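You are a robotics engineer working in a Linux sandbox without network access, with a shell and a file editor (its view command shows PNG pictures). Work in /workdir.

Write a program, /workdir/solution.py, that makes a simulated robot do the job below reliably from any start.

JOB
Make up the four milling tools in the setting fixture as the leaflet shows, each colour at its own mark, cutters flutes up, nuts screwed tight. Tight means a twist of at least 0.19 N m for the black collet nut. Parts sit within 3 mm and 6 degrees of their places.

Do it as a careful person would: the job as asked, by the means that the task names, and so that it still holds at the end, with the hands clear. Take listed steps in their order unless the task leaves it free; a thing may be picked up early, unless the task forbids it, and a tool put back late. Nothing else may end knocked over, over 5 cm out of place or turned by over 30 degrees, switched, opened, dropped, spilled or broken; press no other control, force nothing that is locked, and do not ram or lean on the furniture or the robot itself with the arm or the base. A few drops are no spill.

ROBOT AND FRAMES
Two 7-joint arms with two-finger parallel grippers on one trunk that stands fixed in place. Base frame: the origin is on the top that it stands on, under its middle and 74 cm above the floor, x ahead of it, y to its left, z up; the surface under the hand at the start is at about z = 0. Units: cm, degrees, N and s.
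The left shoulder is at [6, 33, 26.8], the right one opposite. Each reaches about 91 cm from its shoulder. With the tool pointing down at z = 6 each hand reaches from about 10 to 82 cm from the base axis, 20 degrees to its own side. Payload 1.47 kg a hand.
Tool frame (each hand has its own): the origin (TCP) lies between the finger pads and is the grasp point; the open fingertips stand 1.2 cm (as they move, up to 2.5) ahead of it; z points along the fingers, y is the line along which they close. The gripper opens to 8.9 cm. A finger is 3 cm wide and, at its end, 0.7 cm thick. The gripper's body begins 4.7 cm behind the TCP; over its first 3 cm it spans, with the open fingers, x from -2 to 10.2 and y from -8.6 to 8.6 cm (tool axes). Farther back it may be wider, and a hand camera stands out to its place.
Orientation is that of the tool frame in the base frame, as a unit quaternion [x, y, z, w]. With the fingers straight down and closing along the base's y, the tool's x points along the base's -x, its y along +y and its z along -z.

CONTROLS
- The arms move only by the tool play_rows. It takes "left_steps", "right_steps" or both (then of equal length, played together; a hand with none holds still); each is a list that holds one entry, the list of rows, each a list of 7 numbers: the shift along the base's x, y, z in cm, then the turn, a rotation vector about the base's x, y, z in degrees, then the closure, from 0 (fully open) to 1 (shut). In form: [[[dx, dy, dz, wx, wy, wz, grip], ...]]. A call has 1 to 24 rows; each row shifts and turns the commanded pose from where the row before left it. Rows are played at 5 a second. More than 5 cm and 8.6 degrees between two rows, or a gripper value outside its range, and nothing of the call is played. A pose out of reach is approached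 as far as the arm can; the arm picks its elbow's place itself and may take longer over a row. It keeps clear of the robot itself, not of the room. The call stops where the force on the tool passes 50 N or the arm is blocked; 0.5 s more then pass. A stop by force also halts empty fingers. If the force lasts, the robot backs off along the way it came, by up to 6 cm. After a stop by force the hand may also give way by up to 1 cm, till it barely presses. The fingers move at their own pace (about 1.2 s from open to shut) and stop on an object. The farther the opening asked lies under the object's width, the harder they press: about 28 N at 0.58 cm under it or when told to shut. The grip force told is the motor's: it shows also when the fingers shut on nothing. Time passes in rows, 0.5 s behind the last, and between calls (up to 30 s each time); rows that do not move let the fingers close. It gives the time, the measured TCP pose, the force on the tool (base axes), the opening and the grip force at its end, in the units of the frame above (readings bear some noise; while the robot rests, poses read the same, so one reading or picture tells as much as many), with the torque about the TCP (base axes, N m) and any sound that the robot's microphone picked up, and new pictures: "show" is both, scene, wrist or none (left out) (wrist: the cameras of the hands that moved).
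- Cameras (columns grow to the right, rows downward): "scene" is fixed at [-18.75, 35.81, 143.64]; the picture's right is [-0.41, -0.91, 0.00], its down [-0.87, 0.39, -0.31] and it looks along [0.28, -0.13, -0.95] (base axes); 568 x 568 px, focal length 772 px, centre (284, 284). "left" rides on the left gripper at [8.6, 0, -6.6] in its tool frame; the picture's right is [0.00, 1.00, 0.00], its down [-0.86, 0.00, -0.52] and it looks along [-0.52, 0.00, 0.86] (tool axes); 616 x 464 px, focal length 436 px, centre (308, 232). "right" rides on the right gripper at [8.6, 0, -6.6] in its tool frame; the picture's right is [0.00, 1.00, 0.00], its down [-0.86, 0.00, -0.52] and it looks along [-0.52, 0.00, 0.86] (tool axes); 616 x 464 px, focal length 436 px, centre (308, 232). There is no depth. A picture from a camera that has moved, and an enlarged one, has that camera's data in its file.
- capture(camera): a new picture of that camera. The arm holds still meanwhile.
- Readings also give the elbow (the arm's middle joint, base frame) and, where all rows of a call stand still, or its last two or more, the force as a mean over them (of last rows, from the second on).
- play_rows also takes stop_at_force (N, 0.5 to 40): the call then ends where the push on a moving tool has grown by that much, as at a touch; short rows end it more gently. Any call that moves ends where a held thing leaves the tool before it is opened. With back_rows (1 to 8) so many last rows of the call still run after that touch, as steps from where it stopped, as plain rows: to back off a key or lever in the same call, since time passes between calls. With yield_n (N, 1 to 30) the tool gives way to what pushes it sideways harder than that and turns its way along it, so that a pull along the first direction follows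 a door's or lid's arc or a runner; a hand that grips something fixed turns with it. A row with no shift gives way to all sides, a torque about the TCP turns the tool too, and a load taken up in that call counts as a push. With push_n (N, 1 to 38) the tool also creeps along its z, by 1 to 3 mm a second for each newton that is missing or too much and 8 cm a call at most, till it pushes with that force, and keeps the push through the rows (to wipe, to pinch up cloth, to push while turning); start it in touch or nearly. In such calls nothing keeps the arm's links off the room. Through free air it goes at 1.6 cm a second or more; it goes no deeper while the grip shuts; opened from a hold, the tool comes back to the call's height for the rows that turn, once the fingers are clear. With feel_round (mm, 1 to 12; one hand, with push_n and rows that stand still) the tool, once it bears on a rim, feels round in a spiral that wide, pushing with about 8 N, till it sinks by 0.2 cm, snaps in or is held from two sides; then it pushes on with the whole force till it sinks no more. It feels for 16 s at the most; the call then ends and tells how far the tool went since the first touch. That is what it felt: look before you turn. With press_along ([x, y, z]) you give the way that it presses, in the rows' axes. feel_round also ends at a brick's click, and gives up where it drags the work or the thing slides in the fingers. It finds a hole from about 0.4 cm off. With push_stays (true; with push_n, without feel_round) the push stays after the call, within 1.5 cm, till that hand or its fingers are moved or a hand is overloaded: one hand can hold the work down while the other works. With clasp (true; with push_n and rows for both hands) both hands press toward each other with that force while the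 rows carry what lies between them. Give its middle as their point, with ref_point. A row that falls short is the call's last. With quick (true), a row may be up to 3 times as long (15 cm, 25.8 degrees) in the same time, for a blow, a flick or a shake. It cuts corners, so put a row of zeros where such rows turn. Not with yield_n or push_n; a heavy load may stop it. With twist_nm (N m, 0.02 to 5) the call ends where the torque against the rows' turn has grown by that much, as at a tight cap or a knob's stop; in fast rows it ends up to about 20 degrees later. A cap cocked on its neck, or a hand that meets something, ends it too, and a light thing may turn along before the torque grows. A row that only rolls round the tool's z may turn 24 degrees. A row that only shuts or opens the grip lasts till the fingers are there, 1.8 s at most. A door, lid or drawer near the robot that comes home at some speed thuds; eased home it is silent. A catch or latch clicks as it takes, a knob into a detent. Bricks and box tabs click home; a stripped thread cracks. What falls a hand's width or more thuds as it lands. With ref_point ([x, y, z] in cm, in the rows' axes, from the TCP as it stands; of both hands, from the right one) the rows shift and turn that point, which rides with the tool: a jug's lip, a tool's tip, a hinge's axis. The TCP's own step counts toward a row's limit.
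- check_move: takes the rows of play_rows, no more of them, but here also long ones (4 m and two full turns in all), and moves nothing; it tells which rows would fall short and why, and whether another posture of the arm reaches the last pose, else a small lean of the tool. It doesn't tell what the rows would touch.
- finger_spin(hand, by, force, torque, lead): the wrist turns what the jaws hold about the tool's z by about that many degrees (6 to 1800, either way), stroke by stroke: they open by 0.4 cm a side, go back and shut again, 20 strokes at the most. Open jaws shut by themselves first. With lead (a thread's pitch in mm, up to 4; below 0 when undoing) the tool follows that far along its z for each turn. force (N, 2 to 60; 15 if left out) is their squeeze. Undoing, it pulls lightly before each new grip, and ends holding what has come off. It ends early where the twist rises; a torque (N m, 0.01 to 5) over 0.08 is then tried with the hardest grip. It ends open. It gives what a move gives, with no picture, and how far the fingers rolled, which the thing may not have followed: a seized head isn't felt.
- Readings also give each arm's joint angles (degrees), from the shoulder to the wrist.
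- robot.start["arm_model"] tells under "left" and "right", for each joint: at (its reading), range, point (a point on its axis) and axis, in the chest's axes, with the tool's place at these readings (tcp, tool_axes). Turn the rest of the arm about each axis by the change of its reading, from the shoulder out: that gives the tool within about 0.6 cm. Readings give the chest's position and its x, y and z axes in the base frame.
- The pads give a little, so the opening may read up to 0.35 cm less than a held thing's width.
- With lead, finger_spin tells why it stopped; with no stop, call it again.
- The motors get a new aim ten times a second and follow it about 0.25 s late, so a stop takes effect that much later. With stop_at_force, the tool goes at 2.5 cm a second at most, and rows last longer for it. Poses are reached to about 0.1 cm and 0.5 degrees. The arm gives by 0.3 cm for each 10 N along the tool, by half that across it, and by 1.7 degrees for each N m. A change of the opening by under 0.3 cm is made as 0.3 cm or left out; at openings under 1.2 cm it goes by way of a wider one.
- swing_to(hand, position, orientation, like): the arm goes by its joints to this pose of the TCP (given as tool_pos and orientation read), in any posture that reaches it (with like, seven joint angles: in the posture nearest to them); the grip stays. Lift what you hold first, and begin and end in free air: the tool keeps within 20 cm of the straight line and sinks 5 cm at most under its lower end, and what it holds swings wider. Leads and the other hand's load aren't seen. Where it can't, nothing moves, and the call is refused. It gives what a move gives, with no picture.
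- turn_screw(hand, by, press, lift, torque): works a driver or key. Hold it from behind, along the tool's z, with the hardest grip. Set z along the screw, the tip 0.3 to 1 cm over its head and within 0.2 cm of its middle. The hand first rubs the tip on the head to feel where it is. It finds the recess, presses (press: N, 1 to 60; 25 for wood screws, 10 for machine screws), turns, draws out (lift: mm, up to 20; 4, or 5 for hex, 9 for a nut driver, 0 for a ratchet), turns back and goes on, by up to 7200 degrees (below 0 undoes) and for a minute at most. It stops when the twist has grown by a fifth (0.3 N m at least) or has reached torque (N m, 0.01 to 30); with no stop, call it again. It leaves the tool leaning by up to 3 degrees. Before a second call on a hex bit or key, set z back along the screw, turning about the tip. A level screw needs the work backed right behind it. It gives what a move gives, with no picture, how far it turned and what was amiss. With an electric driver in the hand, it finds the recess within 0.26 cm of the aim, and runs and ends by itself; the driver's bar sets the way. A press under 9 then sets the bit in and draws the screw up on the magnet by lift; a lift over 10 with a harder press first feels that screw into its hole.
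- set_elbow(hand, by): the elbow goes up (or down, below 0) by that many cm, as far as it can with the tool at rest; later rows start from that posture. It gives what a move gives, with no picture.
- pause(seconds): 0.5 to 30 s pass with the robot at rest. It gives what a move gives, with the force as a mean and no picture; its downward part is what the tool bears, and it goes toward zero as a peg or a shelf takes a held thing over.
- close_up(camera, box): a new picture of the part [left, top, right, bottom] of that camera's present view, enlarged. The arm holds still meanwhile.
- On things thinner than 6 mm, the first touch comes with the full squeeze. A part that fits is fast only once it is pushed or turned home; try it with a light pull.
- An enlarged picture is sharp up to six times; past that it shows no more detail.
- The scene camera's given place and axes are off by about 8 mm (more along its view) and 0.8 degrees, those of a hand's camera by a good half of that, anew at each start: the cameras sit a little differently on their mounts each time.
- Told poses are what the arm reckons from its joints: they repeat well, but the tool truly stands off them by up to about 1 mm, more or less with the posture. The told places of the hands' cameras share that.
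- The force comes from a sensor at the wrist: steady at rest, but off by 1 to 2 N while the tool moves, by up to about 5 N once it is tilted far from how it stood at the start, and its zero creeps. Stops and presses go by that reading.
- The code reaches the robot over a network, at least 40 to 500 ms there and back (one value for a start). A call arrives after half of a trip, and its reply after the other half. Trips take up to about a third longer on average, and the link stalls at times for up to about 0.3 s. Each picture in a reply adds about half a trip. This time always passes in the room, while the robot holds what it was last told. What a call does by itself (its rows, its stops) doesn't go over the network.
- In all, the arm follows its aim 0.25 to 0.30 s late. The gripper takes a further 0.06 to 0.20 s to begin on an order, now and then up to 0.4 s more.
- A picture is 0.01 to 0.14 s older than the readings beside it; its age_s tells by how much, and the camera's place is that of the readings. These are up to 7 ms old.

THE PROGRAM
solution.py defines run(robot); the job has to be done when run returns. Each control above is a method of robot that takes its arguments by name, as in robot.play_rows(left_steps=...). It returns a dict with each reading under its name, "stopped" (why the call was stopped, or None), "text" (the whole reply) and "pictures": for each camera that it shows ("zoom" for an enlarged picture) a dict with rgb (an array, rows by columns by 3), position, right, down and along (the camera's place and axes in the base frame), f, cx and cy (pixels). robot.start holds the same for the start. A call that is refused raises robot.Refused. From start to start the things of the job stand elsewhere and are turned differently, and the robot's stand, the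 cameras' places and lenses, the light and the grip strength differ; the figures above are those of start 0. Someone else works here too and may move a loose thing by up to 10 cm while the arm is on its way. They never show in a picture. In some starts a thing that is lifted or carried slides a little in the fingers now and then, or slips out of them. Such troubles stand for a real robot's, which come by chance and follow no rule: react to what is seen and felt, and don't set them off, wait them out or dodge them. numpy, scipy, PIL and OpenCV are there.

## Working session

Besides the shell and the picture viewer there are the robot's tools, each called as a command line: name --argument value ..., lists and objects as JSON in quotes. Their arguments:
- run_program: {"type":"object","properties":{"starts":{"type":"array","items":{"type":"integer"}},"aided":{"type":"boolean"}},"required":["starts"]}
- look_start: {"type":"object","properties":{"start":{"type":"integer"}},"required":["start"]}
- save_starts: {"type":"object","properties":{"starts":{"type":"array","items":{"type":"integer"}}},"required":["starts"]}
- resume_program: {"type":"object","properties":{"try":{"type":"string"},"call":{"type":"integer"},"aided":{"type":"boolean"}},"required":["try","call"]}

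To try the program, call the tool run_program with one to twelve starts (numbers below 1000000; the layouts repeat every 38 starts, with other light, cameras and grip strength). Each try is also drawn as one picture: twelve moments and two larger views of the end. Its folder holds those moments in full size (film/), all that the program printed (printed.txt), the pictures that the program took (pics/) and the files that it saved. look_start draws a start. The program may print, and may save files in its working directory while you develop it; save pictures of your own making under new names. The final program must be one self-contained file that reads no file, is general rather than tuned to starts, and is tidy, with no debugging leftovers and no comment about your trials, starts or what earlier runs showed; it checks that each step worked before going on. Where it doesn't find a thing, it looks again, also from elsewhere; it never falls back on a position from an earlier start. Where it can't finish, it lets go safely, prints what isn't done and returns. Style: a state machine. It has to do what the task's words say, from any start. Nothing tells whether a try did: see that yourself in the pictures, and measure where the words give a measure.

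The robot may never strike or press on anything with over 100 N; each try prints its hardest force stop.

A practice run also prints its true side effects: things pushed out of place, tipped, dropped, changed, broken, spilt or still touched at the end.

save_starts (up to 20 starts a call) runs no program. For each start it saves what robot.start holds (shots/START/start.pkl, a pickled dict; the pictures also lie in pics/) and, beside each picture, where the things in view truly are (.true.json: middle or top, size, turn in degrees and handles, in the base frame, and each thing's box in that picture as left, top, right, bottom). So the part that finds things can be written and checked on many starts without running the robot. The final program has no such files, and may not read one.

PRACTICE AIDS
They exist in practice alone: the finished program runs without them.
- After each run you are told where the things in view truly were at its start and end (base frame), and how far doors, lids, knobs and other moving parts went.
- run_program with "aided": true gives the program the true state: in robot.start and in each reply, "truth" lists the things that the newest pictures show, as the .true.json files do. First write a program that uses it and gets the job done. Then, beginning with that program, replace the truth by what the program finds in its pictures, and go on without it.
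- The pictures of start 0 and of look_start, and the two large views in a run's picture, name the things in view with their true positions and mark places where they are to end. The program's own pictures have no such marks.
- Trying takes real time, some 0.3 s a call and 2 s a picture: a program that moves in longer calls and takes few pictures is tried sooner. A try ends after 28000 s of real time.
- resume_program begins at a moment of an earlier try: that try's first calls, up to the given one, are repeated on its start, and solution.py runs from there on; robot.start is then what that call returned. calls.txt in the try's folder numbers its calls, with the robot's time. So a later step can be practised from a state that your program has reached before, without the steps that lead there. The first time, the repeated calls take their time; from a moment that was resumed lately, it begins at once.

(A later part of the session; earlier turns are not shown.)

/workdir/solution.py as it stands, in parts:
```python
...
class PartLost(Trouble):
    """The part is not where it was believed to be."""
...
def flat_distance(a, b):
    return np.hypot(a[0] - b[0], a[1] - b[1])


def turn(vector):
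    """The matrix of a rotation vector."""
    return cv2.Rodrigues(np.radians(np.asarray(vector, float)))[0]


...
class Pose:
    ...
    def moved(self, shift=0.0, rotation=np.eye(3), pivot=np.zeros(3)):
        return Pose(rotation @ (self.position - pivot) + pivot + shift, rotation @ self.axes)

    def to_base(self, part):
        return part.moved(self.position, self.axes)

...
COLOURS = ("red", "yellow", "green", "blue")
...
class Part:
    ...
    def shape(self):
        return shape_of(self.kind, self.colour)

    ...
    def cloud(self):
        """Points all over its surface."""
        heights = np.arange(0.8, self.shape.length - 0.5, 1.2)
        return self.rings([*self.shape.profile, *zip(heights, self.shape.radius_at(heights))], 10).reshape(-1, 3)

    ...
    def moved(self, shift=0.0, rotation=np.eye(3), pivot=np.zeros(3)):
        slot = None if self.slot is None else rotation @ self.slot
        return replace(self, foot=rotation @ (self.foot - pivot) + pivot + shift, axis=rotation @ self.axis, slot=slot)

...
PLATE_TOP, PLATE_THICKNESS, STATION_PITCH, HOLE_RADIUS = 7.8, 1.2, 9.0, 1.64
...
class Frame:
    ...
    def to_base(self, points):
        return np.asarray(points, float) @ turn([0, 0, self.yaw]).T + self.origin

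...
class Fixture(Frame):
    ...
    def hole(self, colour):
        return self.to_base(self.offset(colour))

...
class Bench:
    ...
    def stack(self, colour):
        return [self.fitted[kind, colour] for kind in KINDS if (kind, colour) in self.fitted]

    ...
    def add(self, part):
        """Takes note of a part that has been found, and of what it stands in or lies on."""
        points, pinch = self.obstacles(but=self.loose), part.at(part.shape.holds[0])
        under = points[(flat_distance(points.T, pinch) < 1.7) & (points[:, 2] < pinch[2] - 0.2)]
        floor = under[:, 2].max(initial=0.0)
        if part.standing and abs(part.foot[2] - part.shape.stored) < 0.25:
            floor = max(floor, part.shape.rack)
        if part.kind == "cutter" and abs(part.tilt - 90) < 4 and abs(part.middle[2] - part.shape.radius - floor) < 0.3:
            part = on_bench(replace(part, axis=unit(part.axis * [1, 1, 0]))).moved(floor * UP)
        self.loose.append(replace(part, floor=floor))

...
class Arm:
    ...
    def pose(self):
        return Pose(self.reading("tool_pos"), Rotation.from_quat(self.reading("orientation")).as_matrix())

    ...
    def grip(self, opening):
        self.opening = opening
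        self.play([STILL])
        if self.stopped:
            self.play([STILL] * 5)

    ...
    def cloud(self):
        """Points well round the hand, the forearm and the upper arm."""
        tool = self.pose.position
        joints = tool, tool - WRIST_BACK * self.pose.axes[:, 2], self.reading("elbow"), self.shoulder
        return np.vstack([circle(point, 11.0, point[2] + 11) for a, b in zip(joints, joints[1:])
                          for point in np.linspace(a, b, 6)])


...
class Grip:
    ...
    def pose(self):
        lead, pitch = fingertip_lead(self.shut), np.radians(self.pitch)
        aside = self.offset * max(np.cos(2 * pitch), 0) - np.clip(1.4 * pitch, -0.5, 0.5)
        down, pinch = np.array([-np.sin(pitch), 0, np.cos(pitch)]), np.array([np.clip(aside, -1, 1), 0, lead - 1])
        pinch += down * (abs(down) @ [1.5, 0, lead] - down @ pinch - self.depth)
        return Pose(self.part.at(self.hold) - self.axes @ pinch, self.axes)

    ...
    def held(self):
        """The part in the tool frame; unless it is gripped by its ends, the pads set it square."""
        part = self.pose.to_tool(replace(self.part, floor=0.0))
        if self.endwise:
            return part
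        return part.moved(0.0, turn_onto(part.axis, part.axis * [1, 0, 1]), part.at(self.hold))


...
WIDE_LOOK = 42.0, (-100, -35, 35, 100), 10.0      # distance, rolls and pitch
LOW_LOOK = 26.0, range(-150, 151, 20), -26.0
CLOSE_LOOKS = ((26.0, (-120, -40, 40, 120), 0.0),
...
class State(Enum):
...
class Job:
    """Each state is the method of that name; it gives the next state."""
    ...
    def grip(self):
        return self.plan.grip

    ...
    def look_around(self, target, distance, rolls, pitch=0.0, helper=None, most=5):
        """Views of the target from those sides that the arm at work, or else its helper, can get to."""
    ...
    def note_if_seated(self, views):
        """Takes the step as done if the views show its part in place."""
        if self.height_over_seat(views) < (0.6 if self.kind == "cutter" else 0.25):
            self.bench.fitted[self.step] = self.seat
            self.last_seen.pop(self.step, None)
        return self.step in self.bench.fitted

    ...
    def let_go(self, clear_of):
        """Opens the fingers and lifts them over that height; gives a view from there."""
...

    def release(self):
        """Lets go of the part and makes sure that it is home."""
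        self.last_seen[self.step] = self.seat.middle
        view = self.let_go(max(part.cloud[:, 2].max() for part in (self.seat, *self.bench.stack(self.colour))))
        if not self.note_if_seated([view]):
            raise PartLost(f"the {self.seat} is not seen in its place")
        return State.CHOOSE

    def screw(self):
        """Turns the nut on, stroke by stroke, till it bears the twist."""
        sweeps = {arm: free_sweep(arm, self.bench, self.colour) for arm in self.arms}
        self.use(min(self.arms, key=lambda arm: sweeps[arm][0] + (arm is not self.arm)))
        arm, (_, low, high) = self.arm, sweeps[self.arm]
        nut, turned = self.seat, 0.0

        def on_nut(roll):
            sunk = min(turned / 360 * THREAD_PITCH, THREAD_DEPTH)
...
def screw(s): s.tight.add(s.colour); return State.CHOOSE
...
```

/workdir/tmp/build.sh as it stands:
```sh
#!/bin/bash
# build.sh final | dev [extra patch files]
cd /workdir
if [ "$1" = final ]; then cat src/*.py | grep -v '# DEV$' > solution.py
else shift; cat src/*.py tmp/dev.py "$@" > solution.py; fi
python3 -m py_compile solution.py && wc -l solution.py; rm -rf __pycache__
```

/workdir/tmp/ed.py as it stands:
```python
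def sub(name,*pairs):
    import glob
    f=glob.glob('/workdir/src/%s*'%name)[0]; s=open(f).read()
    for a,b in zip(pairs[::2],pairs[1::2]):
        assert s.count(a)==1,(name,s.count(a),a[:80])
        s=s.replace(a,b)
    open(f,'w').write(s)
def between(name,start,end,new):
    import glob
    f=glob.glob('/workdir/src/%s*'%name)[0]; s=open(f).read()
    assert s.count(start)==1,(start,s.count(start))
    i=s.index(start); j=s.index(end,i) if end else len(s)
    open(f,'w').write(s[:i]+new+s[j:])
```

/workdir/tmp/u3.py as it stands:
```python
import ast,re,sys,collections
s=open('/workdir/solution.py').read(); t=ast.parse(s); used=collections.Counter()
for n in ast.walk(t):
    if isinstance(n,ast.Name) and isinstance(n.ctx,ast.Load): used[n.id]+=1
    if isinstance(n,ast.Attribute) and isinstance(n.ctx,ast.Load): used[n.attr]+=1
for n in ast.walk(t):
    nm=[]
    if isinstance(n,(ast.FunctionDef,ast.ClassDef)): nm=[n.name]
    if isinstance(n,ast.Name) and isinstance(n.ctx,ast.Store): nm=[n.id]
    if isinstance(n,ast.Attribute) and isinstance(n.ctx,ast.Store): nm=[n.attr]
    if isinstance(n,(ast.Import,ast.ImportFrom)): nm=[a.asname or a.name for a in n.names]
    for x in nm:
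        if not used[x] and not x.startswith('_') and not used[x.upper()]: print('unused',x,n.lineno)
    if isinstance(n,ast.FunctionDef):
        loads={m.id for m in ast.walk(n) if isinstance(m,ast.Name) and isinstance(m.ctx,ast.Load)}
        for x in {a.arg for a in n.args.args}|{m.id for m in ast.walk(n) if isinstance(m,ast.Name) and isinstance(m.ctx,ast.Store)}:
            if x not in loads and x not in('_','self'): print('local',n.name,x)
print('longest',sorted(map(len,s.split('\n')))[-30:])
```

run_program --starts '[504,527,542,565]' --aided true

```text
start 504: the program ran to its end; ended at 2435 s after 1003 calls; force stops 0; side effects: pressed on cabinet with the arm or base; picture: runs/054_start504/film.png
truly, at the start (base frame, cm): red tool holder middle [37.2, -41.8, 6.8], turned 130.0 degrees; red collet middle [33.4, 37.7, 2.3], turned 95.0 degrees; red milling cutter middle [22.7, 45.7, 4.8], turned 74.0 degrees; yellow tool holder middle [45.9, -39.5, 6.8], turned 65.0 degrees; yellow collet middle [32.6, 48.4, 2.3], turned 95.0 degrees; yellow milling cutter middle [19.7, 35.3, 4.8], turned 74.0 degrees; green tool holder middle [34.9, -33.1, 6.8], turned 175.0 degrees; green collet middle [33.8, 32.3, 2.3], turned 95.0 degrees; green milling cutter middle [21.2, 40.5, 4.8], turned 74.0 degrees; blue tool holder middle [43.6, -30.8, 6.8], turned 115.0 degrees; blue collet middle [33.0, 43.1, 2.3], turned 95.0 degrees; blue milling cutter middle [18.2, 30.1, 4.8], turned 74.0 degrees; black collet nut middle [50.1, 12.4, 1.3], turned -115.0 degrees; black collet nut middle [48.1, 21.6, 1.3], turned -72.0 degrees; black collet nut middle [43.3, 28.0, 1.3], turned -89.0 degrees; black collet nut middle [49.9, 43.6, 1.3],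 turned -91.0 degrees
truly, at the end (base frame, cm): red tool holder middle [36.0, -13.5, 6.8], turned -91.0 degrees; red milling cutter middle [36.0, -13.5, 14.6], turned -159.0 degrees; yellow tool holder middle [36.0, -4.5, 6.8], turned -91.0 degrees; yellow collet middle [35.9, -4.5, 12.3], turned 29.0 degrees; yellow milling cutter middle [36.0, -4.5, 14.6], turned -33.0 degrees; green tool holder middle [36.0, 4.5, 6.8], turned -91.0 degrees; green collet middle [36.1, 4.5, 12.3], turned 59.0 degrees; green milling cutter middle [36.1, 4.5, 14.6], turned -65.0 degrees; blue tool holder middle [36.0, 13.5, 6.8], turned -89.0 degrees; blue collet middle [36.0, 13.5, 12.3], turned 41.0 degrees; blue milling cutter middle [35.2, -3.7, 0.6], turned -52.0 degrees; black collet nut middle [36.0, -13.5, 13.0], turned -152.0 degrees; black collet nut middle [36.0, -4.5, 13.0], turned -138.0 degrees; black collet nut middle [36.0, 4.5, 13.0], turned -136.0 degrees; black collet nut middle [49.9, 43.6, 1.3], turned -91.0 degrees
approach: no hand can take the blue cutter to its place
approach: no hand can take the blue cutter to its place
carry: CHAOS black nut
carry: CHAOS black nut
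Not done: blue cutter not fitted, blue nut not fitted, blue nut not tight
REAL 2388 CPU 351

start 527: the program ran to its end; ended at 2593 s after 1162 calls; force stops 0; side effects: tool nut1 was dropped, not set down; tool holder red was dropped, not set down; tool collet red was dropped, not set down; tool holder blue was dropped, not set down; pressed on cabinet with the arm or base; picture: runs/054_start527/film.png
truly, at the start (base frame, cm): red tool holder middle [31.2, -40.5, 6.8], turned 78.0 degrees; red collet middle [35.0, 34.6, 2.3], turned 92.0 degrees; red milling cutter middle [24.8, 46.3, 4.8], turned 87.0 degrees; yellow tool holder middle [38.4, -45.9, 6.8], turned 13.0 degrees; yellow collet middle [34.6, 45.4, 2.3], turned 92.0 degrees; yellow milling cutter middle [24.2, 35.5, 4.8], turned 87.0 degrees; green tool holder middle [36.5, -33.3, 6.8], turned 123.0 degrees; green collet middle [35.2, 29.2, 2.3], turned 92.0 degrees; green milling cutter middle [24.5, 40.9, 4.8], turned 87.0 degrees; blue tool holder middle [43.8, -38.6, 6.8], turned 63.0 degrees; blue collet middle [34.8, 40.0, 2.3], turned 92.0 degrees; blue milling cutter middle [23.8, 30.1, 4.8], turned 87.0 degrees; black collet nut middle [52.9, 11.6, 1.3], turned -109.0 degrees; black collet nut middle [46.5, 27.7, 1.3], turned -54.0 degrees; black collet nut middle [41.5, 39.3, 1.3], turned -89.0 degrees; black collet nut middle [54.2, 44.0, 1.3], turned -116.0 degrees
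truly, at the end (base frame, cm): red tool holder middle [36.0, -13.5, 6.8], turned 89.0 degrees; red milling cutter middle [36.0, -13.5, 14.6], turned 6.0 degrees; yellow tool holder middle [36.0, -4.5, 6.8], turned 89.0 degrees; yellow collet middle [36.0, -4.4, 12.3], turned 6.0 degrees; yellow milling cutter middle [36.0, -4.4, 14.6], turned -10.0 degrees; green tool holder middle [36.0, 4.5, 6.8], turned -91.0 degrees; green collet middle [36.0, 4.5, 12.3], turned 16.0 degrees; green milling cutter middle [36.0, 4.5, 14.6], turned 158.0 degrees; blue tool holder middle [36.0, 13.5, 7.5], turned 90.0 degrees; blue collet middle [34.8, 40.0, 2.3], turned 92.0 degrees; blue milling cutter middle [23.8, 30.1, 4.8], turned 87.0 degrees; black collet nut middle [36.0, -13.5, 13.0], turned -143.0 degrees; black collet nut middle [56.4, 17.2, 2.1], turned 19.0 degrees; black collet nut middle [36.0, -4.5, 13.0], turned -166.0 degrees; black collet nut middle [36.0, 4.5, 13.0], turned -174.0 degrees; holder stand middle [37.4, -39.6, 3.9], turned 53.0 degrees
carry: CHAOS yellow cutter
carry: CHAOS green cutter
carry: CHAOS black nut
carry: the black nut has left the fingers
Not done: blue holder not fitted, blue collet not fitted, blue cutter not fitted, blue nut not fitted, blue nut not tight
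REAL 2550 CPU 370

start 542: the program ran to its end; ended at 2714 s after 1130 calls; force stops 0; side effects: pressed on cabinet with the arm or base; picture: runs/054_start542/film.png
truly, at the start (base frame, cm): red tool holder middle [37.2, -41.8, 6.8], turned 130.0 degrees; red collet middle [33.4, 37.7, 2.3], turned 95.0 degrees; red milling cutter middle [22.7, 45.7, 4.8], turned 74.0 degrees; yellow tool holder middle [45.9, -39.5, 6.8], turned 65.0 degrees; yellow collet middle [32.6, 48.4, 2.3], turned 95.0 degrees; yellow milling cutter middle [19.7, 35.3, 4.8], turned 74.0 degrees; green tool holder middle [34.9, -33.1, 6.8], turned 175.0 degrees; green collet middle [33.8, 32.3, 2.3], turned 95.0 degrees; green milling cutter middle [21.2, 40.5, 4.8], turned 74.0 degrees; blue tool holder middle [43.6, -30.8, 6.8], turned 115.0 degrees; blue collet middle [33.0, 43.1, 2.3], turned 95.0 degrees; blue milling cutter middle [18.2, 30.1, 4.8], turned 74.0 degrees; black collet nut middle [50.1, 12.4, 1.3], turned -115.0 degrees; black collet nut middle [48.1, 21.6, 1.3], turned -72.0 degrees; black collet nut middle [43.3, 28.0, 1.3], turned -89.0 degrees; black collet nut middle [49.9, 43.6, 1.3], turned -91.0 degrees
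truly, at the end (base frame, cm): red tool holder middle [36.0, -13.5, 6.8], turned -90.0 degrees; red collet middle [36.0, -13.6, 12.3], turned 30.0 degrees; red milling cutter middle [39.5, -10.4, 8.1], turned 14.0 degrees; yellow tool holder middle [36.0, -4.5, 6.8], turned 89.0 degrees; yellow milling cutter middle [36.0, -4.6, 14.6], turned -12.0 degrees; green tool holder middle [36.0, 4.5, 6.8], turned -91.0 degrees; green collet middle [36.0, 4.5, 12.3], turned 56.0 degrees; green milling cutter middle [36.0, 4.5, 14.6], turned 55.0 degrees; blue tool holder middle [36.0, 13.5, 6.8], turned -91.0 degrees; blue collet middle [36.0, 13.5, 12.3], turned 47.0 degrees; blue milling cutter middle [36.0, 13.5, 14.6], turned -159.0 degrees; black collet nut middle [36.0, -4.5, 13.0], turned -140.0 degrees; black collet nut middle [36.0, 4.5, 13.0], turned -108.0 degrees; black collet nut middle [43.5, 25.3, 2.1], turned -90.0 degrees; black collet nut middle [36.0, 13.5, 13.0], turned -139.0 degrees
approach: stopped in row 11 (left hand): the arm was blocked (upper arm on something outside); the commanded pose is now the measured one
approach: stopped in row 12 (left hand): the arm was blocked (upper arm on something outside); the commanded pose is now the measured one
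carry: CHAOS black nut
carry: CHAOS black nut
Not done: red cutter not fitted, red nut not fitted, red nut not tight
REAL 2449 CPU 220

start 565: the program ran to its end; ended at 2422 s after 1040 calls; force stops 0; side effects: none; picture: runs/054_start565/film.png
truly, at the start (base frame, cm): red tool holder middle [31.2, -40.5, 6.8], turned 78.0 degrees; red collet middle [35.0, 34.6, 2.3], turned 92.0 degrees; red milling cutter middle [24.8, 46.3, 4.8], turned 87.0 degrees; yellow tool holder middle [38.4, -45.9, 6.8], turned 13.0 degrees; yellow collet middle [34.6, 45.4, 2.3], turned 92.0 degrees; yellow milling cutter middle [24.2, 35.5, 4.8], turned 87.0 degrees; green tool holder middle [36.5, -33.3, 6.8], turned 123.0 degrees; green collet middle [35.2, 29.2, 2.3], turned 92.0 degrees; green milling cutter middle [24.5, 40.9, 4.8], turned 87.0 degrees; blue tool holder middle [43.8, -38.6, 6.8], turned 63.0 degrees; blue collet middle [34.8, 40.0, 2.3], turned 92.0 degrees; blue milling cutter middle [23.8, 30.1, 4.8], turned 87.0 degrees; black collet nut middle [52.9, 11.6, 1.3], turned -109.0 degrees; black collet nut middle [46.5, 27.7, 1.3], turned -54.0 degrees; black collet nut middle [41.5, 39.3, 1.3], turned -89.0 degrees; black collet nut middle [54.2, 44.0, 1.3], turned -116.0 degrees
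truly, at the end (base frame, cm): red tool holder middle [36.0, -13.5, 6.8], turned 89.0 degrees; red milling cutter middle [36.0, -13.6, 14.6], turned -61.0 degrees; yellow tool holder middle [36.0, -4.5, 6.8], turned -91.0 degrees; yellow collet middle [36.0, -4.5, 12.3], turned 56.0 degrees; yellow milling cutter middle [36.0, -4.5, 14.6], turned -119.0 degrees; green tool holder middle [36.0, 4.5, 6.8], turned -91.0 degrees; green collet middle [36.0, 4.4, 12.3], turned 59.0 degrees; green milling cutter middle [36.0, 4.4, 14.6], turned -152.0 degrees; blue tool holder middle [36.1, 13.5, 7.7], turned 105.0 degrees; blue collet middle [36.0, 13.5, 13.2], turned 43.0 degrees; blue milling cutter middle [23.8, 30.1, 4.8], turned 87.0 degrees; black collet nut middle [36.0, -13.5, 13.0], turned -137.0 degrees; black collet nut middle [36.0, -4.5, 13.0], turned 53.0 degrees; black collet nut middle [36.0, 4.5, 13.0], turned 166.0 degrees; black collet nut middle [54.2, 44.0, 1.3], turned -116.0 degrees; holder stand middle [37.5, -39.6, 3.9], turned 53.0 degrees
carry: CHAOS red cutter
carry: CHAOS yellow cutter
carry: CHAOS green cutter
carry: CHAOS black nut
Not done: blue collet not fitted, blue cutter not fitted, blue nut not fitted, blue nut not tight
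REAL 2291 CPU 270
```

```bash
cd /workdir/tmp; cat > lean.sh <<'E'
for d in ../runs/$1; do echo "== ${d: -3}"; awk '/^ STATE/{s=$2} /leant on/{print s,$0}' $d/log.txt | sed -E 's/ F [^ ]+ Tz [^ ]+ w [^ ]+ [^ ]+//; s/the (left|right) //; s/leant on something, up to //; s/ +(#[0-9]+) [a-z_0-9]+ ([lr]) [0-9.]+/ \1 \2/; s/\.[0-9]+//g; s/ N.*//' | awk '!s[$1 substr($2,1,3)]++' | head -7; done
E
bash lean.sh '054*'; python3 sm.py '054*527' 400 | grep -E ' bhol'; python3 sm.py '054*565' 330 | grep -E ' bhol| bcol'
```

```text
== 504
APPROACH #444 l 20,35,14 yp 9,-20 j 66,-95,-60,159,-44,115,63 upper arm 88
SEARCH #459 l 23,50,27 yp -51,12 j 69,-115,-30,137,-51,135,-17 upper arm 28
SEARCH #461 l 25,49,26 yp -44,13 j 64,-112,-34,139,-52,130,-13 upper arm 70
SEARCH #545 l 26,60,35 yp 2,4 j 54,-81,-40,117,-54,123,10 upper arm 31
APPROACH #554 l 23,38,20 yp 53,-14 j 41,-77,-48,155,-33,98,77 upper arm 36
SEARCH #569 l 26,60,35 yp 2,4 j 55,-82,-40,117,-55,124,10 upper arm 109
SEARCH #571 l 27,57,34 yp 18,5 j 51,-80,-40,123,-53,118,28 upper arm 24
== 527
SEARCH #464 l 27,32,31 yp -30,26 j 70,-103,-26,154,-42,102,21 upper arm 69
APPROACH #485 l 28,58,28 yp 37,-0 j 58,-86,-47,124,-59,122,50 upper arm 32
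RECOVER #487 l 28,58,28 yp 37,0 j 58,-86,-47,124,-59,122,50 upper arm 27
SEARCH #490 l 30,57,29 yp 29,-0 j 60,-85,-47,124,-59,122,44 upper arm 43
APPROACH #499 l 32,47,18 yp 119,0 j 52,-80,-59,147,-59,98,143 upper arm 78
APPROACH #513 l 35,44,10 yp -46,-0 j 65,-94,-72,149,-76,104,-11 upper arm 69
RECOVER #515 l 34,44,10 yp -47,-0 j 64,-95,-71,150,-76,104,-12 upper arm 23
== 542
APPROACH #246 l 30,53,28 yp 38,-0 j 62,-88,-46,129,-57,122,60 upper arm 38
SEARCH #615 l 30,51,32 yp 14,10 j 46,-78,-40,135,-49,104,28 upper arm 34
APPROACH #677 l 26,39,16 yp 31,-18 j 58,-84,-61,150,-44,106,67 upper arm 106
SEARCH #682 l 26,39,24 yp 60,-9 j 49,-78,-43,148,-34,103,90 upper arm 44
APPROACH #691 l 26,40,22 yp 40,-11 j 54,-81,-50,146,-40,106,72 upper arm 106
SEARCH #698 l 23,40,22 yp 80,21 j 28,-76,-15,166,-36,96,104 upper arm 77
SEARCH #715 l 39,32,20 yp -45,26 j 61,-86,-62,155,-60,72,-6 upper arm 121
== 565
#190 bhol X (36,14,8 t16) L2 h7.9 w5.0 p-16>0 #218 !grasp: the fingers did not close on  (36,14,8 t16) R3 h7.9 w5.0 p-6>10 #237 !grasp: the fingers did not close on  (36,14,8 t16) R3 h7.9 w5.0 p-4>-20 #259 !grasp: the fingers did not close on  (36,14,8 t16) L4 h7.9 w5.0 p16>-0 #280 !grasp: the fingers did not close on  (36,14,8 t16) L4 h7.9 w5.0 p14>30 #297 !grasp: the fingers did not close on  (36,14,8 t16
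#170 bhol X (43,10,2 t76) L5 h7.9 w5.0 p-26>50 i pr1.2
#335 bcol pr0.9 #348 !release: is not seen in its place (36,13,13 t0) R0 h2.7 w2.5 p0>0 pr0.9 #376 !release: is not seen in its place (36,13,13 t0) L0 h2.7 w2.5 p-0>-0 pr0.9 #413 !release: is not seen in its place (36,14,13 t0) R0 h2.7 w2.5 p-0>0 pr0.9 #439 !release: is not seen in its place (36,14,13 t0) L0 h2.7 w2.5 p-0>-0 pr0.9 #466 !r
```

```bash
cd /workdir/tmp; cp src_v5/*.py ../src/; ./build.sh final; grep -A12 "proud 1.2" ../runs/054_start565/log.txt | grep -E "seated|proud" | head -2; grep -B1 "^grasp: the fingers did not close on the blue holder" ../runs/054_start527/log.txt | grep '^  #' | sed -E 's/ Tz [^ ]+//; s/ j .*//' | head -5; cat ../runs/04[45]_*/log.txt | awk '/^ STATE/{k=$3} /^ proud/{v=$2; n[k]++; if(v>0.3)h[k]++; if(v>m[k])m[k]=v} END{for(k in n)print k,n[k],h[k]+0,m[k]}'
```

```text
2223 solution.py
 proud 1.24 True
 seated blue holder 0.64 [0.1  0.   0.15] 0.9
  #218 1 l 529.4 36.4,13.49,10.69 yp 1.4,-15.7 F 0.1,0.7,0.3 w 5.76 27.5
  #237 1 r 581.8 36.54,13.47,10.5 yp -0.1,-6.0 F -0.5,-1.7,0 w 5.76 28.1
  #259 1 r 643.5 36.49,13.49,10.44 yp 179.6,-3.8 F -0.1,-0.6,0.8 w 5.76 28.1
  #280 1 l 700.2 36.48,13.51,10.59 yp 179.9,16.3 F 0.8,-2,1.8 w 5.76 27.6
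  #297 1 l 738.4 36.56,13.49,10.61 yp -0.6,14.0 F 2.1,1.3,0.3 w 5.76 27.9
nut 96 15 0.65
cutter 98 2 3.34
collet 96 1 0.95
holder 96 6 0.93
```

```bash
cd /workdir/tmp; cat > e9.py <<'E'
from ed import *
between('80','    def release(','    def screw(','''    def release(self):
        """Lets go of the part and makes sure that it is home; from the side too, unless the hand has felt it get there."""
        goal = self.seat
        proud = self.arm.pose.to_base(self.arm.held).foot[2] - goal.foot[2]
        self.last_seen[self.step] = goal.middle
        views = [self.let_go(max(part.cloud[:, 2].max() for part in (goal, *self.bench.stack(self.colour))))]
        if self.kind != "nut" and (abs(proud) > 0.35 or not self.grip.part.standing):
            views += self.look_around(goal.middle, *SIDE_LOOK, most=2)
        if not self.note_if_seated(views):
            raise PartLost(f"the {goal} is not seen in its place")
        return State.CHOOSE

''')
sub('80','''LOW_LOOK = ''','''SIDE_LOOK = 26.0, range(-135, 136, 45), -15.0
LOW_LOOK = ''','"""Lets go of the part and makes sure that it is home; from the side too, unless the hand has felt it get there."""','"""Lets go of the part and looks whether it is home; from the side too, unless it was felt to get there."""')
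sub('50','''        if part.kind == "cutter" and abs(part.tilt - 90) < 4''','''        elif part.kind == "holder" and min(flat_distance(pinch, self.fixture.hole(c)) for c in COLOURS) < HOLE_RADIUS:
            floor = min(part.shape.entry, pinch[2]) if floor else floor     # the keys stand round it
        if part.kind == "cutter" and abs(part.tilt - 90) < 4''')
sub('50','''        elif part.kind == "holder" and min(flat_distance(pinch, self.fixture.hole(c)) for c in COLOURS) < HOLE_RADIUS:
            floor = min(part.shape.entry, pinch[2]) if floor else floor     # the keys stand round it
''','''        if part.kind == "holder" and floor and any(flat_distance(pinch, self.fixture.hole(c)) < 1.5 for c in COLOURS):
            floor = part.shape.entry    # it stands between the keys
''')
E
python3 e9.py; ./build.sh final; python3 u3.py | cut -c1-30; awk 'length>120' ../solution.py | wc -l
cat > p_key.py <<'E'
# dev only: the first holder of each colour is released turned or the side looks are forced
_ins=Job.insert
def insert(s):
    if s.kind=='holder' and s.tries[s.step]==1 and s.colour in('yellow','blue'):
        h=s.arm.held; s.arm.held=replace(h,slot=turn(13*h.axis)@h.slot)
    return _ins(s)
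Job.insert=insert
_rel=Job.release
def release(s):
    s.arm.held=s.arm.held.moved(np.array([0,0,-.6]))
    return _rel(s)
Job.release=release
_ch=Job.choose
def choose(s):
    for c in COLOURS: s.tries['nut',c]=99
    return _ch(s)
Job.choose=choose
E
./build.sh dev tmp/p_key.py
```

```text
2230 solution.py
unused run 2223
longest [117, 117, 117, 117, 1
0
2319 solution.py
```

run_program --starts '[580,603,592,583]' --aided true

```text
start 580: the program ran to its end; ended at 764 s after 336 calls; force stops 0; side effects: none; picture: runs/055_start580/film.png
truly, at the start (base frame, cm): red tool holder middle [37.2, -41.8, 6.8], turned 130.0 degrees; red collet middle [33.4, 37.7, 2.3], turned 95.0 degrees; red milling cutter middle [22.6, 45.7, 4.8], turned 74.0 degrees; yellow tool holder middle [45.9, -39.5, 6.8], turned 65.0 degrees; yellow collet middle [32.5, 48.5, 2.3], turned 95.0 degrees; yellow milling cutter middle [19.7, 35.3, 4.8], turned 74.0 degrees; green tool holder middle [34.9, -33.1, 6.8], turned 175.0 degrees; green collet middle [33.8, 32.3, 2.3], turned 95.0 degrees; green milling cutter middle [21.2, 40.5, 4.8], turned 74.0 degrees; blue tool holder middle [43.6, -30.8, 6.8], turned 115.0 degrees; blue collet middle [33.0, 43.1, 2.3], turned 95.0 degrees; blue milling cutter middle [18.2, 30.2, 4.8], turned 74.0 degrees; black collet nut middle [50.1, 12.4, 1.3], turned -115.0 degrees; black collet nut middle [48.1, 21.6, 1.3], turned -72.0 degrees; black collet nut middle [43.3, 28.0, 1.3], turned -89.0 degrees; black collet nut middle [49.9, 43.6, 1.3], turned -91.0 degrees
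truly, at the end (base frame, cm): red tool holder middle [36.0, -13.5, 6.8], turned -90.0 degrees; red collet middle [36.1, -13.5, 12.3], turned 30.0 degrees; red milling cutter middle [36.1, -13.5, 14.6], turned -20.0 degrees; yellow tool holder middle [36.0, -4.5, 6.8], turned 90.0 degrees; yellow collet middle [36.1, -4.5, 12.3], turned 9.0 degrees; yellow milling cutter middle [36.1, -4.5, 14.6], turned 6.0 degrees; green tool holder middle [36.0, 4.5, 6.8], turned -90.0 degrees; green collet middle [36.0, 4.4, 12.3], turned 55.0 degrees; green milling cutter middle [36.1, 4.4, 14.6], turned 4.0 degrees; blue tool holder middle [36.0, 13.5, 6.8], turned -90.0 degrees; blue collet middle [36.0, 13.5, 12.3], turned 42.0 degrees; blue milling cutter middle [36.1, 13.5, 14.6], turned 49.0 degrees; black collet nut middle [50.1, 12.4, 1.3], turned -115.0 degrees; black collet nut middle [48.1, 21.6, 1.3], turned -72.0 degrees; black collet nut middle [43.3, 28.0, 1.3], turned -89.0 degrees; black collet nut middle [49.9, 43.6, 1.3], turned -91.0 degrees
release: the yellow holder is not seen in its place
release: the blue holder is not seen in its place
Not done: red nut not fitted, yellow nut not fitted, green nut not fitted, blue nut not fitted, red nut not tight, yellow nut not tight, green nut not tight, blREAL 625 CPU 46

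start 603: the program ran to its end; ended at 758 s after 335 calls; force stops 0; side effects: none; picture: runs/055_start603/film.png
truly, at the start (base frame, cm): red tool holder middle [31.2, -40.5, 6.8], turned 78.0 degrees; red collet middle [35.0, 34.6, 2.3], turned 92.0 degrees; red milling cutter middle [24.8, 46.3, 4.8], turned 87.0 degrees; yellow tool holder middle [38.4, -45.9, 6.8], turned 13.0 degrees; yellow collet middle [34.6, 45.4, 2.3], turned 92.0 degrees; yellow milling cutter middle [24.2, 35.5, 4.8], turned 87.0 degrees; green tool holder middle [36.5, -33.3, 6.8], turned 123.0 degrees; green collet middle [35.2, 29.2, 2.3], turned 92.0 degrees; green milling cutter middle [24.5, 40.9, 4.8], turned 87.0 degrees; blue tool holder middle [43.8, -38.6, 6.8], turned 63.0 degrees; blue collet middle [34.8, 40.0, 2.3], turned 92.0 degrees; blue milling cutter middle [23.8, 30.1, 4.8], turned 87.0 degrees; black collet nut middle [52.9, 11.6, 1.3], turned -109.0 degrees; black collet nut middle [46.5, 27.7, 1.3], turned -54.0 degrees; black collet nut middle [41.5, 39.3, 1.3], turned -89.0 degrees; black collet nut middle [54.2, 44.0, 1.3], turned -116.0 degrees
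truly, at the end (base frame, cm): red tool holder middle [36.0, -13.5, 6.8], turned 90.0 degrees; red collet middle [36.0, -13.4, 12.3], turned 32.0 degrees; red milling cutter middle [36.1, -13.4, 14.6], turned -6.0 degrees; yellow tool holder middle [36.0, -4.5, 6.8], turned 90.0 degrees; yellow collet middle [36.0, -4.5, 12.3], turned 18.0 degrees; yellow milling cutter middle [36.0, -4.5, 14.6], turned 27.0 degrees; green tool holder middle [36.0, 4.5, 6.8], turned -89.0 degrees; green collet middle [36.0, 4.6, 12.3], turned 58.0 degrees; green milling cutter middle [36.0, 4.6, 14.6], turned 19.0 degrees; blue tool holder middle [36.0, 13.5, 6.8], turned 91.0 degrees; blue collet middle [36.0, 13.5, 12.3], turned 46.0 degrees; blue milling cutter middle [36.0, 13.5, 14.6], turned 63.0 degrees; black collet nut middle [52.9, 11.6, 1.3], turned -109.0 degrees; black collet nut middle [46.5, 27.7, 1.3], turned -54.0 degrees; black collet nut middle [41.5, 39.3, 1.3], turned -89.0 degrees; black collet nut middle [54.2, 44.0, 1.3], turned -116.0 degrees
release: the yellow holder is not seen in its place
release: the blue holder is not seen in its place
Not done: red nut not fitted, yellow nut not fitted, green nut not fitted, blue nut not fitted, red nut not tight, yellow nut not tight, green nut not tight, blREAL 631 CPU 51

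start 592: the program ran to its end; ended at 838 s after 342 calls; force stops 0; side effects: none; picture: runs/055_start592/film.png
truly, at the start (base frame, cm): red tool holder middle [51.6, 52.0, 6.8], turned -86.0 degrees; red collet middle [31.4, -16.1, 2.3], turned -84.0 degrees; yellow tool holder middle [43.2, 55.2, 6.8], turned -151.0 degrees; yellow collet middle [32.6, -26.8, 2.3], turned -84.0 degrees; yellow milling cutter middle [43.7, -19.1, 4.8], turned -106.0 degrees; green tool holder middle [48.5, 43.6, 6.8], turned -41.0 degrees; green collet middle [30.9, -10.7, 2.3], turned -84.0 degrees; green milling cutter middle [42.2, -24.2, 4.8], turned -106.0 degrees; blue tool holder middle [40.0, 46.8, 6.8], turned -101.0 degrees; blue collet middle [32.0, -21.5, 2.3], turned -84.0 degrees; blue milling cutter middle [45.2, -13.9, 4.8], turned -106.0 degrees; black collet nut middle [19.4, -4.9, 1.3], turned 105.0 degrees; black collet nut middle [12.2, -7.4, 1.3], turned 78.0 degrees; black collet nut middle [13.8, -22.5, 1.3], turned 120.0 degrees; black collet nut middle [19.6, -33.6, 1.3], turned 88.0 degrees; leaflet middle [48.2, 13.1, 13.3], turned -89.0 degrees
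truly, at the end (base frame, cm): red tool holder middle [29.0, 28.5, 6.8], turned -91.0 degrees; red collet middle [29.0, 28.5, 12.3], turned -31.0 degrees; red milling cutter middle [28.9, 28.5, 14.6], turned -57.0 degrees; yellow tool holder middle [29.0, 19.5, 6.8], turned 91.0 degrees; yellow collet middle [29.0, 19.5, 12.3], turned -46.0 degrees; yellow milling cutter middle [29.0, 19.5, 14.6], turned -83.0 degrees; green tool holder middle [29.0, 10.5, 6.8], turned -90.0 degrees; green collet middle [29.0, 10.5, 12.3], turned -68.0 degrees; green milling cutter middle [29.0, 10.5, 14.6], turned -58.0 degrees; blue tool holder middle [29.0, 1.5, 6.8], turned 90.0 degrees; blue collet middle [29.0, 1.4, 12.3], turned -73.0 degrees; blue milling cutter middle [29.0, 1.4, 14.6], turned -109.0 degrees; black collet nut middle [19.4, -4.9, 1.3], turned 105.0 degrees; black collet nut middle [12.2, -7.4, 1.3], turned 78.0 degrees; black collet nut middle [13.8, -22.5, 1.3], turned 120.0 degrees; black collet nut middle [19.6, -33.6, 1.3], turned 88.0 degrees
release: the yellow holder is not seen in its place
release: the blue holder is not seen in its place
Not done: red nut not fitted, yellow nut not fitted, green nut not fitted, blue nut not fitted, red nut not tight, yellow nut not tight, green nut not tight, blREAL 686 CPU 46

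start 583: the program ran to its end; ended at 806 s after 353 calls; force stops 0; side effects: none; picture: runs/055_start583/film.png
truly, at the start (base frame, cm): red tool holder middle [25.3, 21.4, 6.8], turned -47.0 degrees; red collet middle [31.5, -51.2, 2.3], turned -82.0 degrees; red milling cutter middle [43.3, -62.8, 4.8], turned -94.0 degrees; yellow collet middle [32.9, -62.0, 2.3], turned -82.0 degrees; yellow milling cutter middle [44.0, -52.0, 4.8], turned -94.0 degrees; green tool holder middle [28.1, 12.9, 6.8], turned -2.0 degrees; green collet middle [30.7, -45.9, 2.3], turned -82.0 degrees; green milling cutter middle [43.6, -57.4, 4.8], turned -94.0 degrees; blue tool holder middle [19.5, 10.1, 6.8], turned -62.0 degrees; blue collet middle [32.2, -56.6, 2.3], turned -82.0 degrees; blue milling cutter middle [44.4, -46.6, 4.8], turned -94.0 degrees; black collet nut middle [20.1, -29.2, 1.3], turned 111.0 degrees; black collet nut middle [17.2, -46.2, 1.3], turned 59.0 degrees; black collet nut middle [14.7, -53.8, 1.3], turned 96.0 degrees; black collet nut middle [15.6, -60.9, 1.3], turned 66.0 degrees; leaflet middle [50.1, -3.9, 13.3], turned -89.0 degrees
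truly, at the end (base frame, cm): red tool holder middle [29.0, -1.5, 6.8], turned -90.0 degrees; red collet middle [29.1, -1.5, 12.3], turned 7.0 degrees; red milling cutter middle [29.0, -1.6, 14.6], turned -1.0 degrees; yellow tool holder middle [29.0, -10.5, 6.8], turned -89.0 degrees; yellow collet middle [29.0, -10.5, 12.3], turned 1.0 degrees; yellow milling cutter middle [28.9, -10.5, 14.6], turned -23.0 degrees; green tool holder middle [29.0, -19.5, 6.8], turned -90.0 degrees; green collet middle [29.0, -19.5, 12.3], turned -27.0 degrees; green milling cutter middle [29.0, -19.5, 14.6], turned -30.0 degrees; blue tool holder middle [29.0, -28.5, 6.8], turned -89.0 degrees; blue collet middle [29.1, -28.5, 12.3], turned -29.0 degrees; blue milling cutter middle [29.0, -28.5, 14.6], turned -71.0 degrees; black collet nut middle [20.1, -29.2, 1.3], turned 111.0 degrees; black collet nut middle [17.2, -46.2, 1.3], turned 59.0 degrees; black collet nut middle [14.7, -53.8, 1.3], turned 96.0 degrees; black collet nut middle [15.6, -60.9, 1.3], turned 66.0 degrees
release: the yellow holder is not seen in its place
release: the blue holder is not seen in its place
grasp: the blue cutter has left the fingers
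Not done: red nut not fitted, yellow nut not fitted, green nut not fitted, blue nut not fitted, red nut not tight, yellow nut not tight, green nut not tight, blREAL 690 CPU 55
```

```bash
cd /workdir/tmp; bash lean.sh '055*'; cat ../runs/055_*/log.txt | grep '^ seated' | tr -d '[]' | awk '{k=$3; if($7>0.4){hi=hi" "$7} else {n[k]++; if(!(k in a)||$4<a[k])a[k]=$4; if($7>m[k])m[k]=$7; if($8>t[k])t[k]=$8}} END{for(k in n)print k,n[k],"minscore",a[k],"maxh",m[k],"tilt",t[k]; print hi}'
```

```text
== 580
== 583
== 592
== 603
cutter 16 minscore 0.51 maxh 0.05 tilt 0.8
collet 16 minscore 0.82 maxh  tilt 1.1
holder 16 minscore 0.7 maxh 0.08 tilt 0.5
 0.91 0.92 0.92 0.92 0.93 0.95 0.96 0.93 0.83 0.91 0.85 0.88 0.95 0.95 0.95 0.95
```

```bash
cd /workdir; tmp/build.sh final; rm -rf tmp/src_v6; cp -r src tmp/src_v6; cp solution.py tmp/final_v6.py; grep -nE "print\(|open\(|pickle|DEV|truth|trial|start [0-9]" solution.py | cut -c1-120
```

```text
2230 solution.py
513:            trials = [best + sign * step for step in steps for sign in (-1, 1)]
514:            scores = [score(trial) for trial in trials]
517:            best, top = trials[int(np.argmax(scores))], max(scores)
2199:        print(f"{state.name.lower()}: {trouble}")
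2220:        print("Not done: " + ", ".join(undone) if undone else "All four tools are made up.")
```

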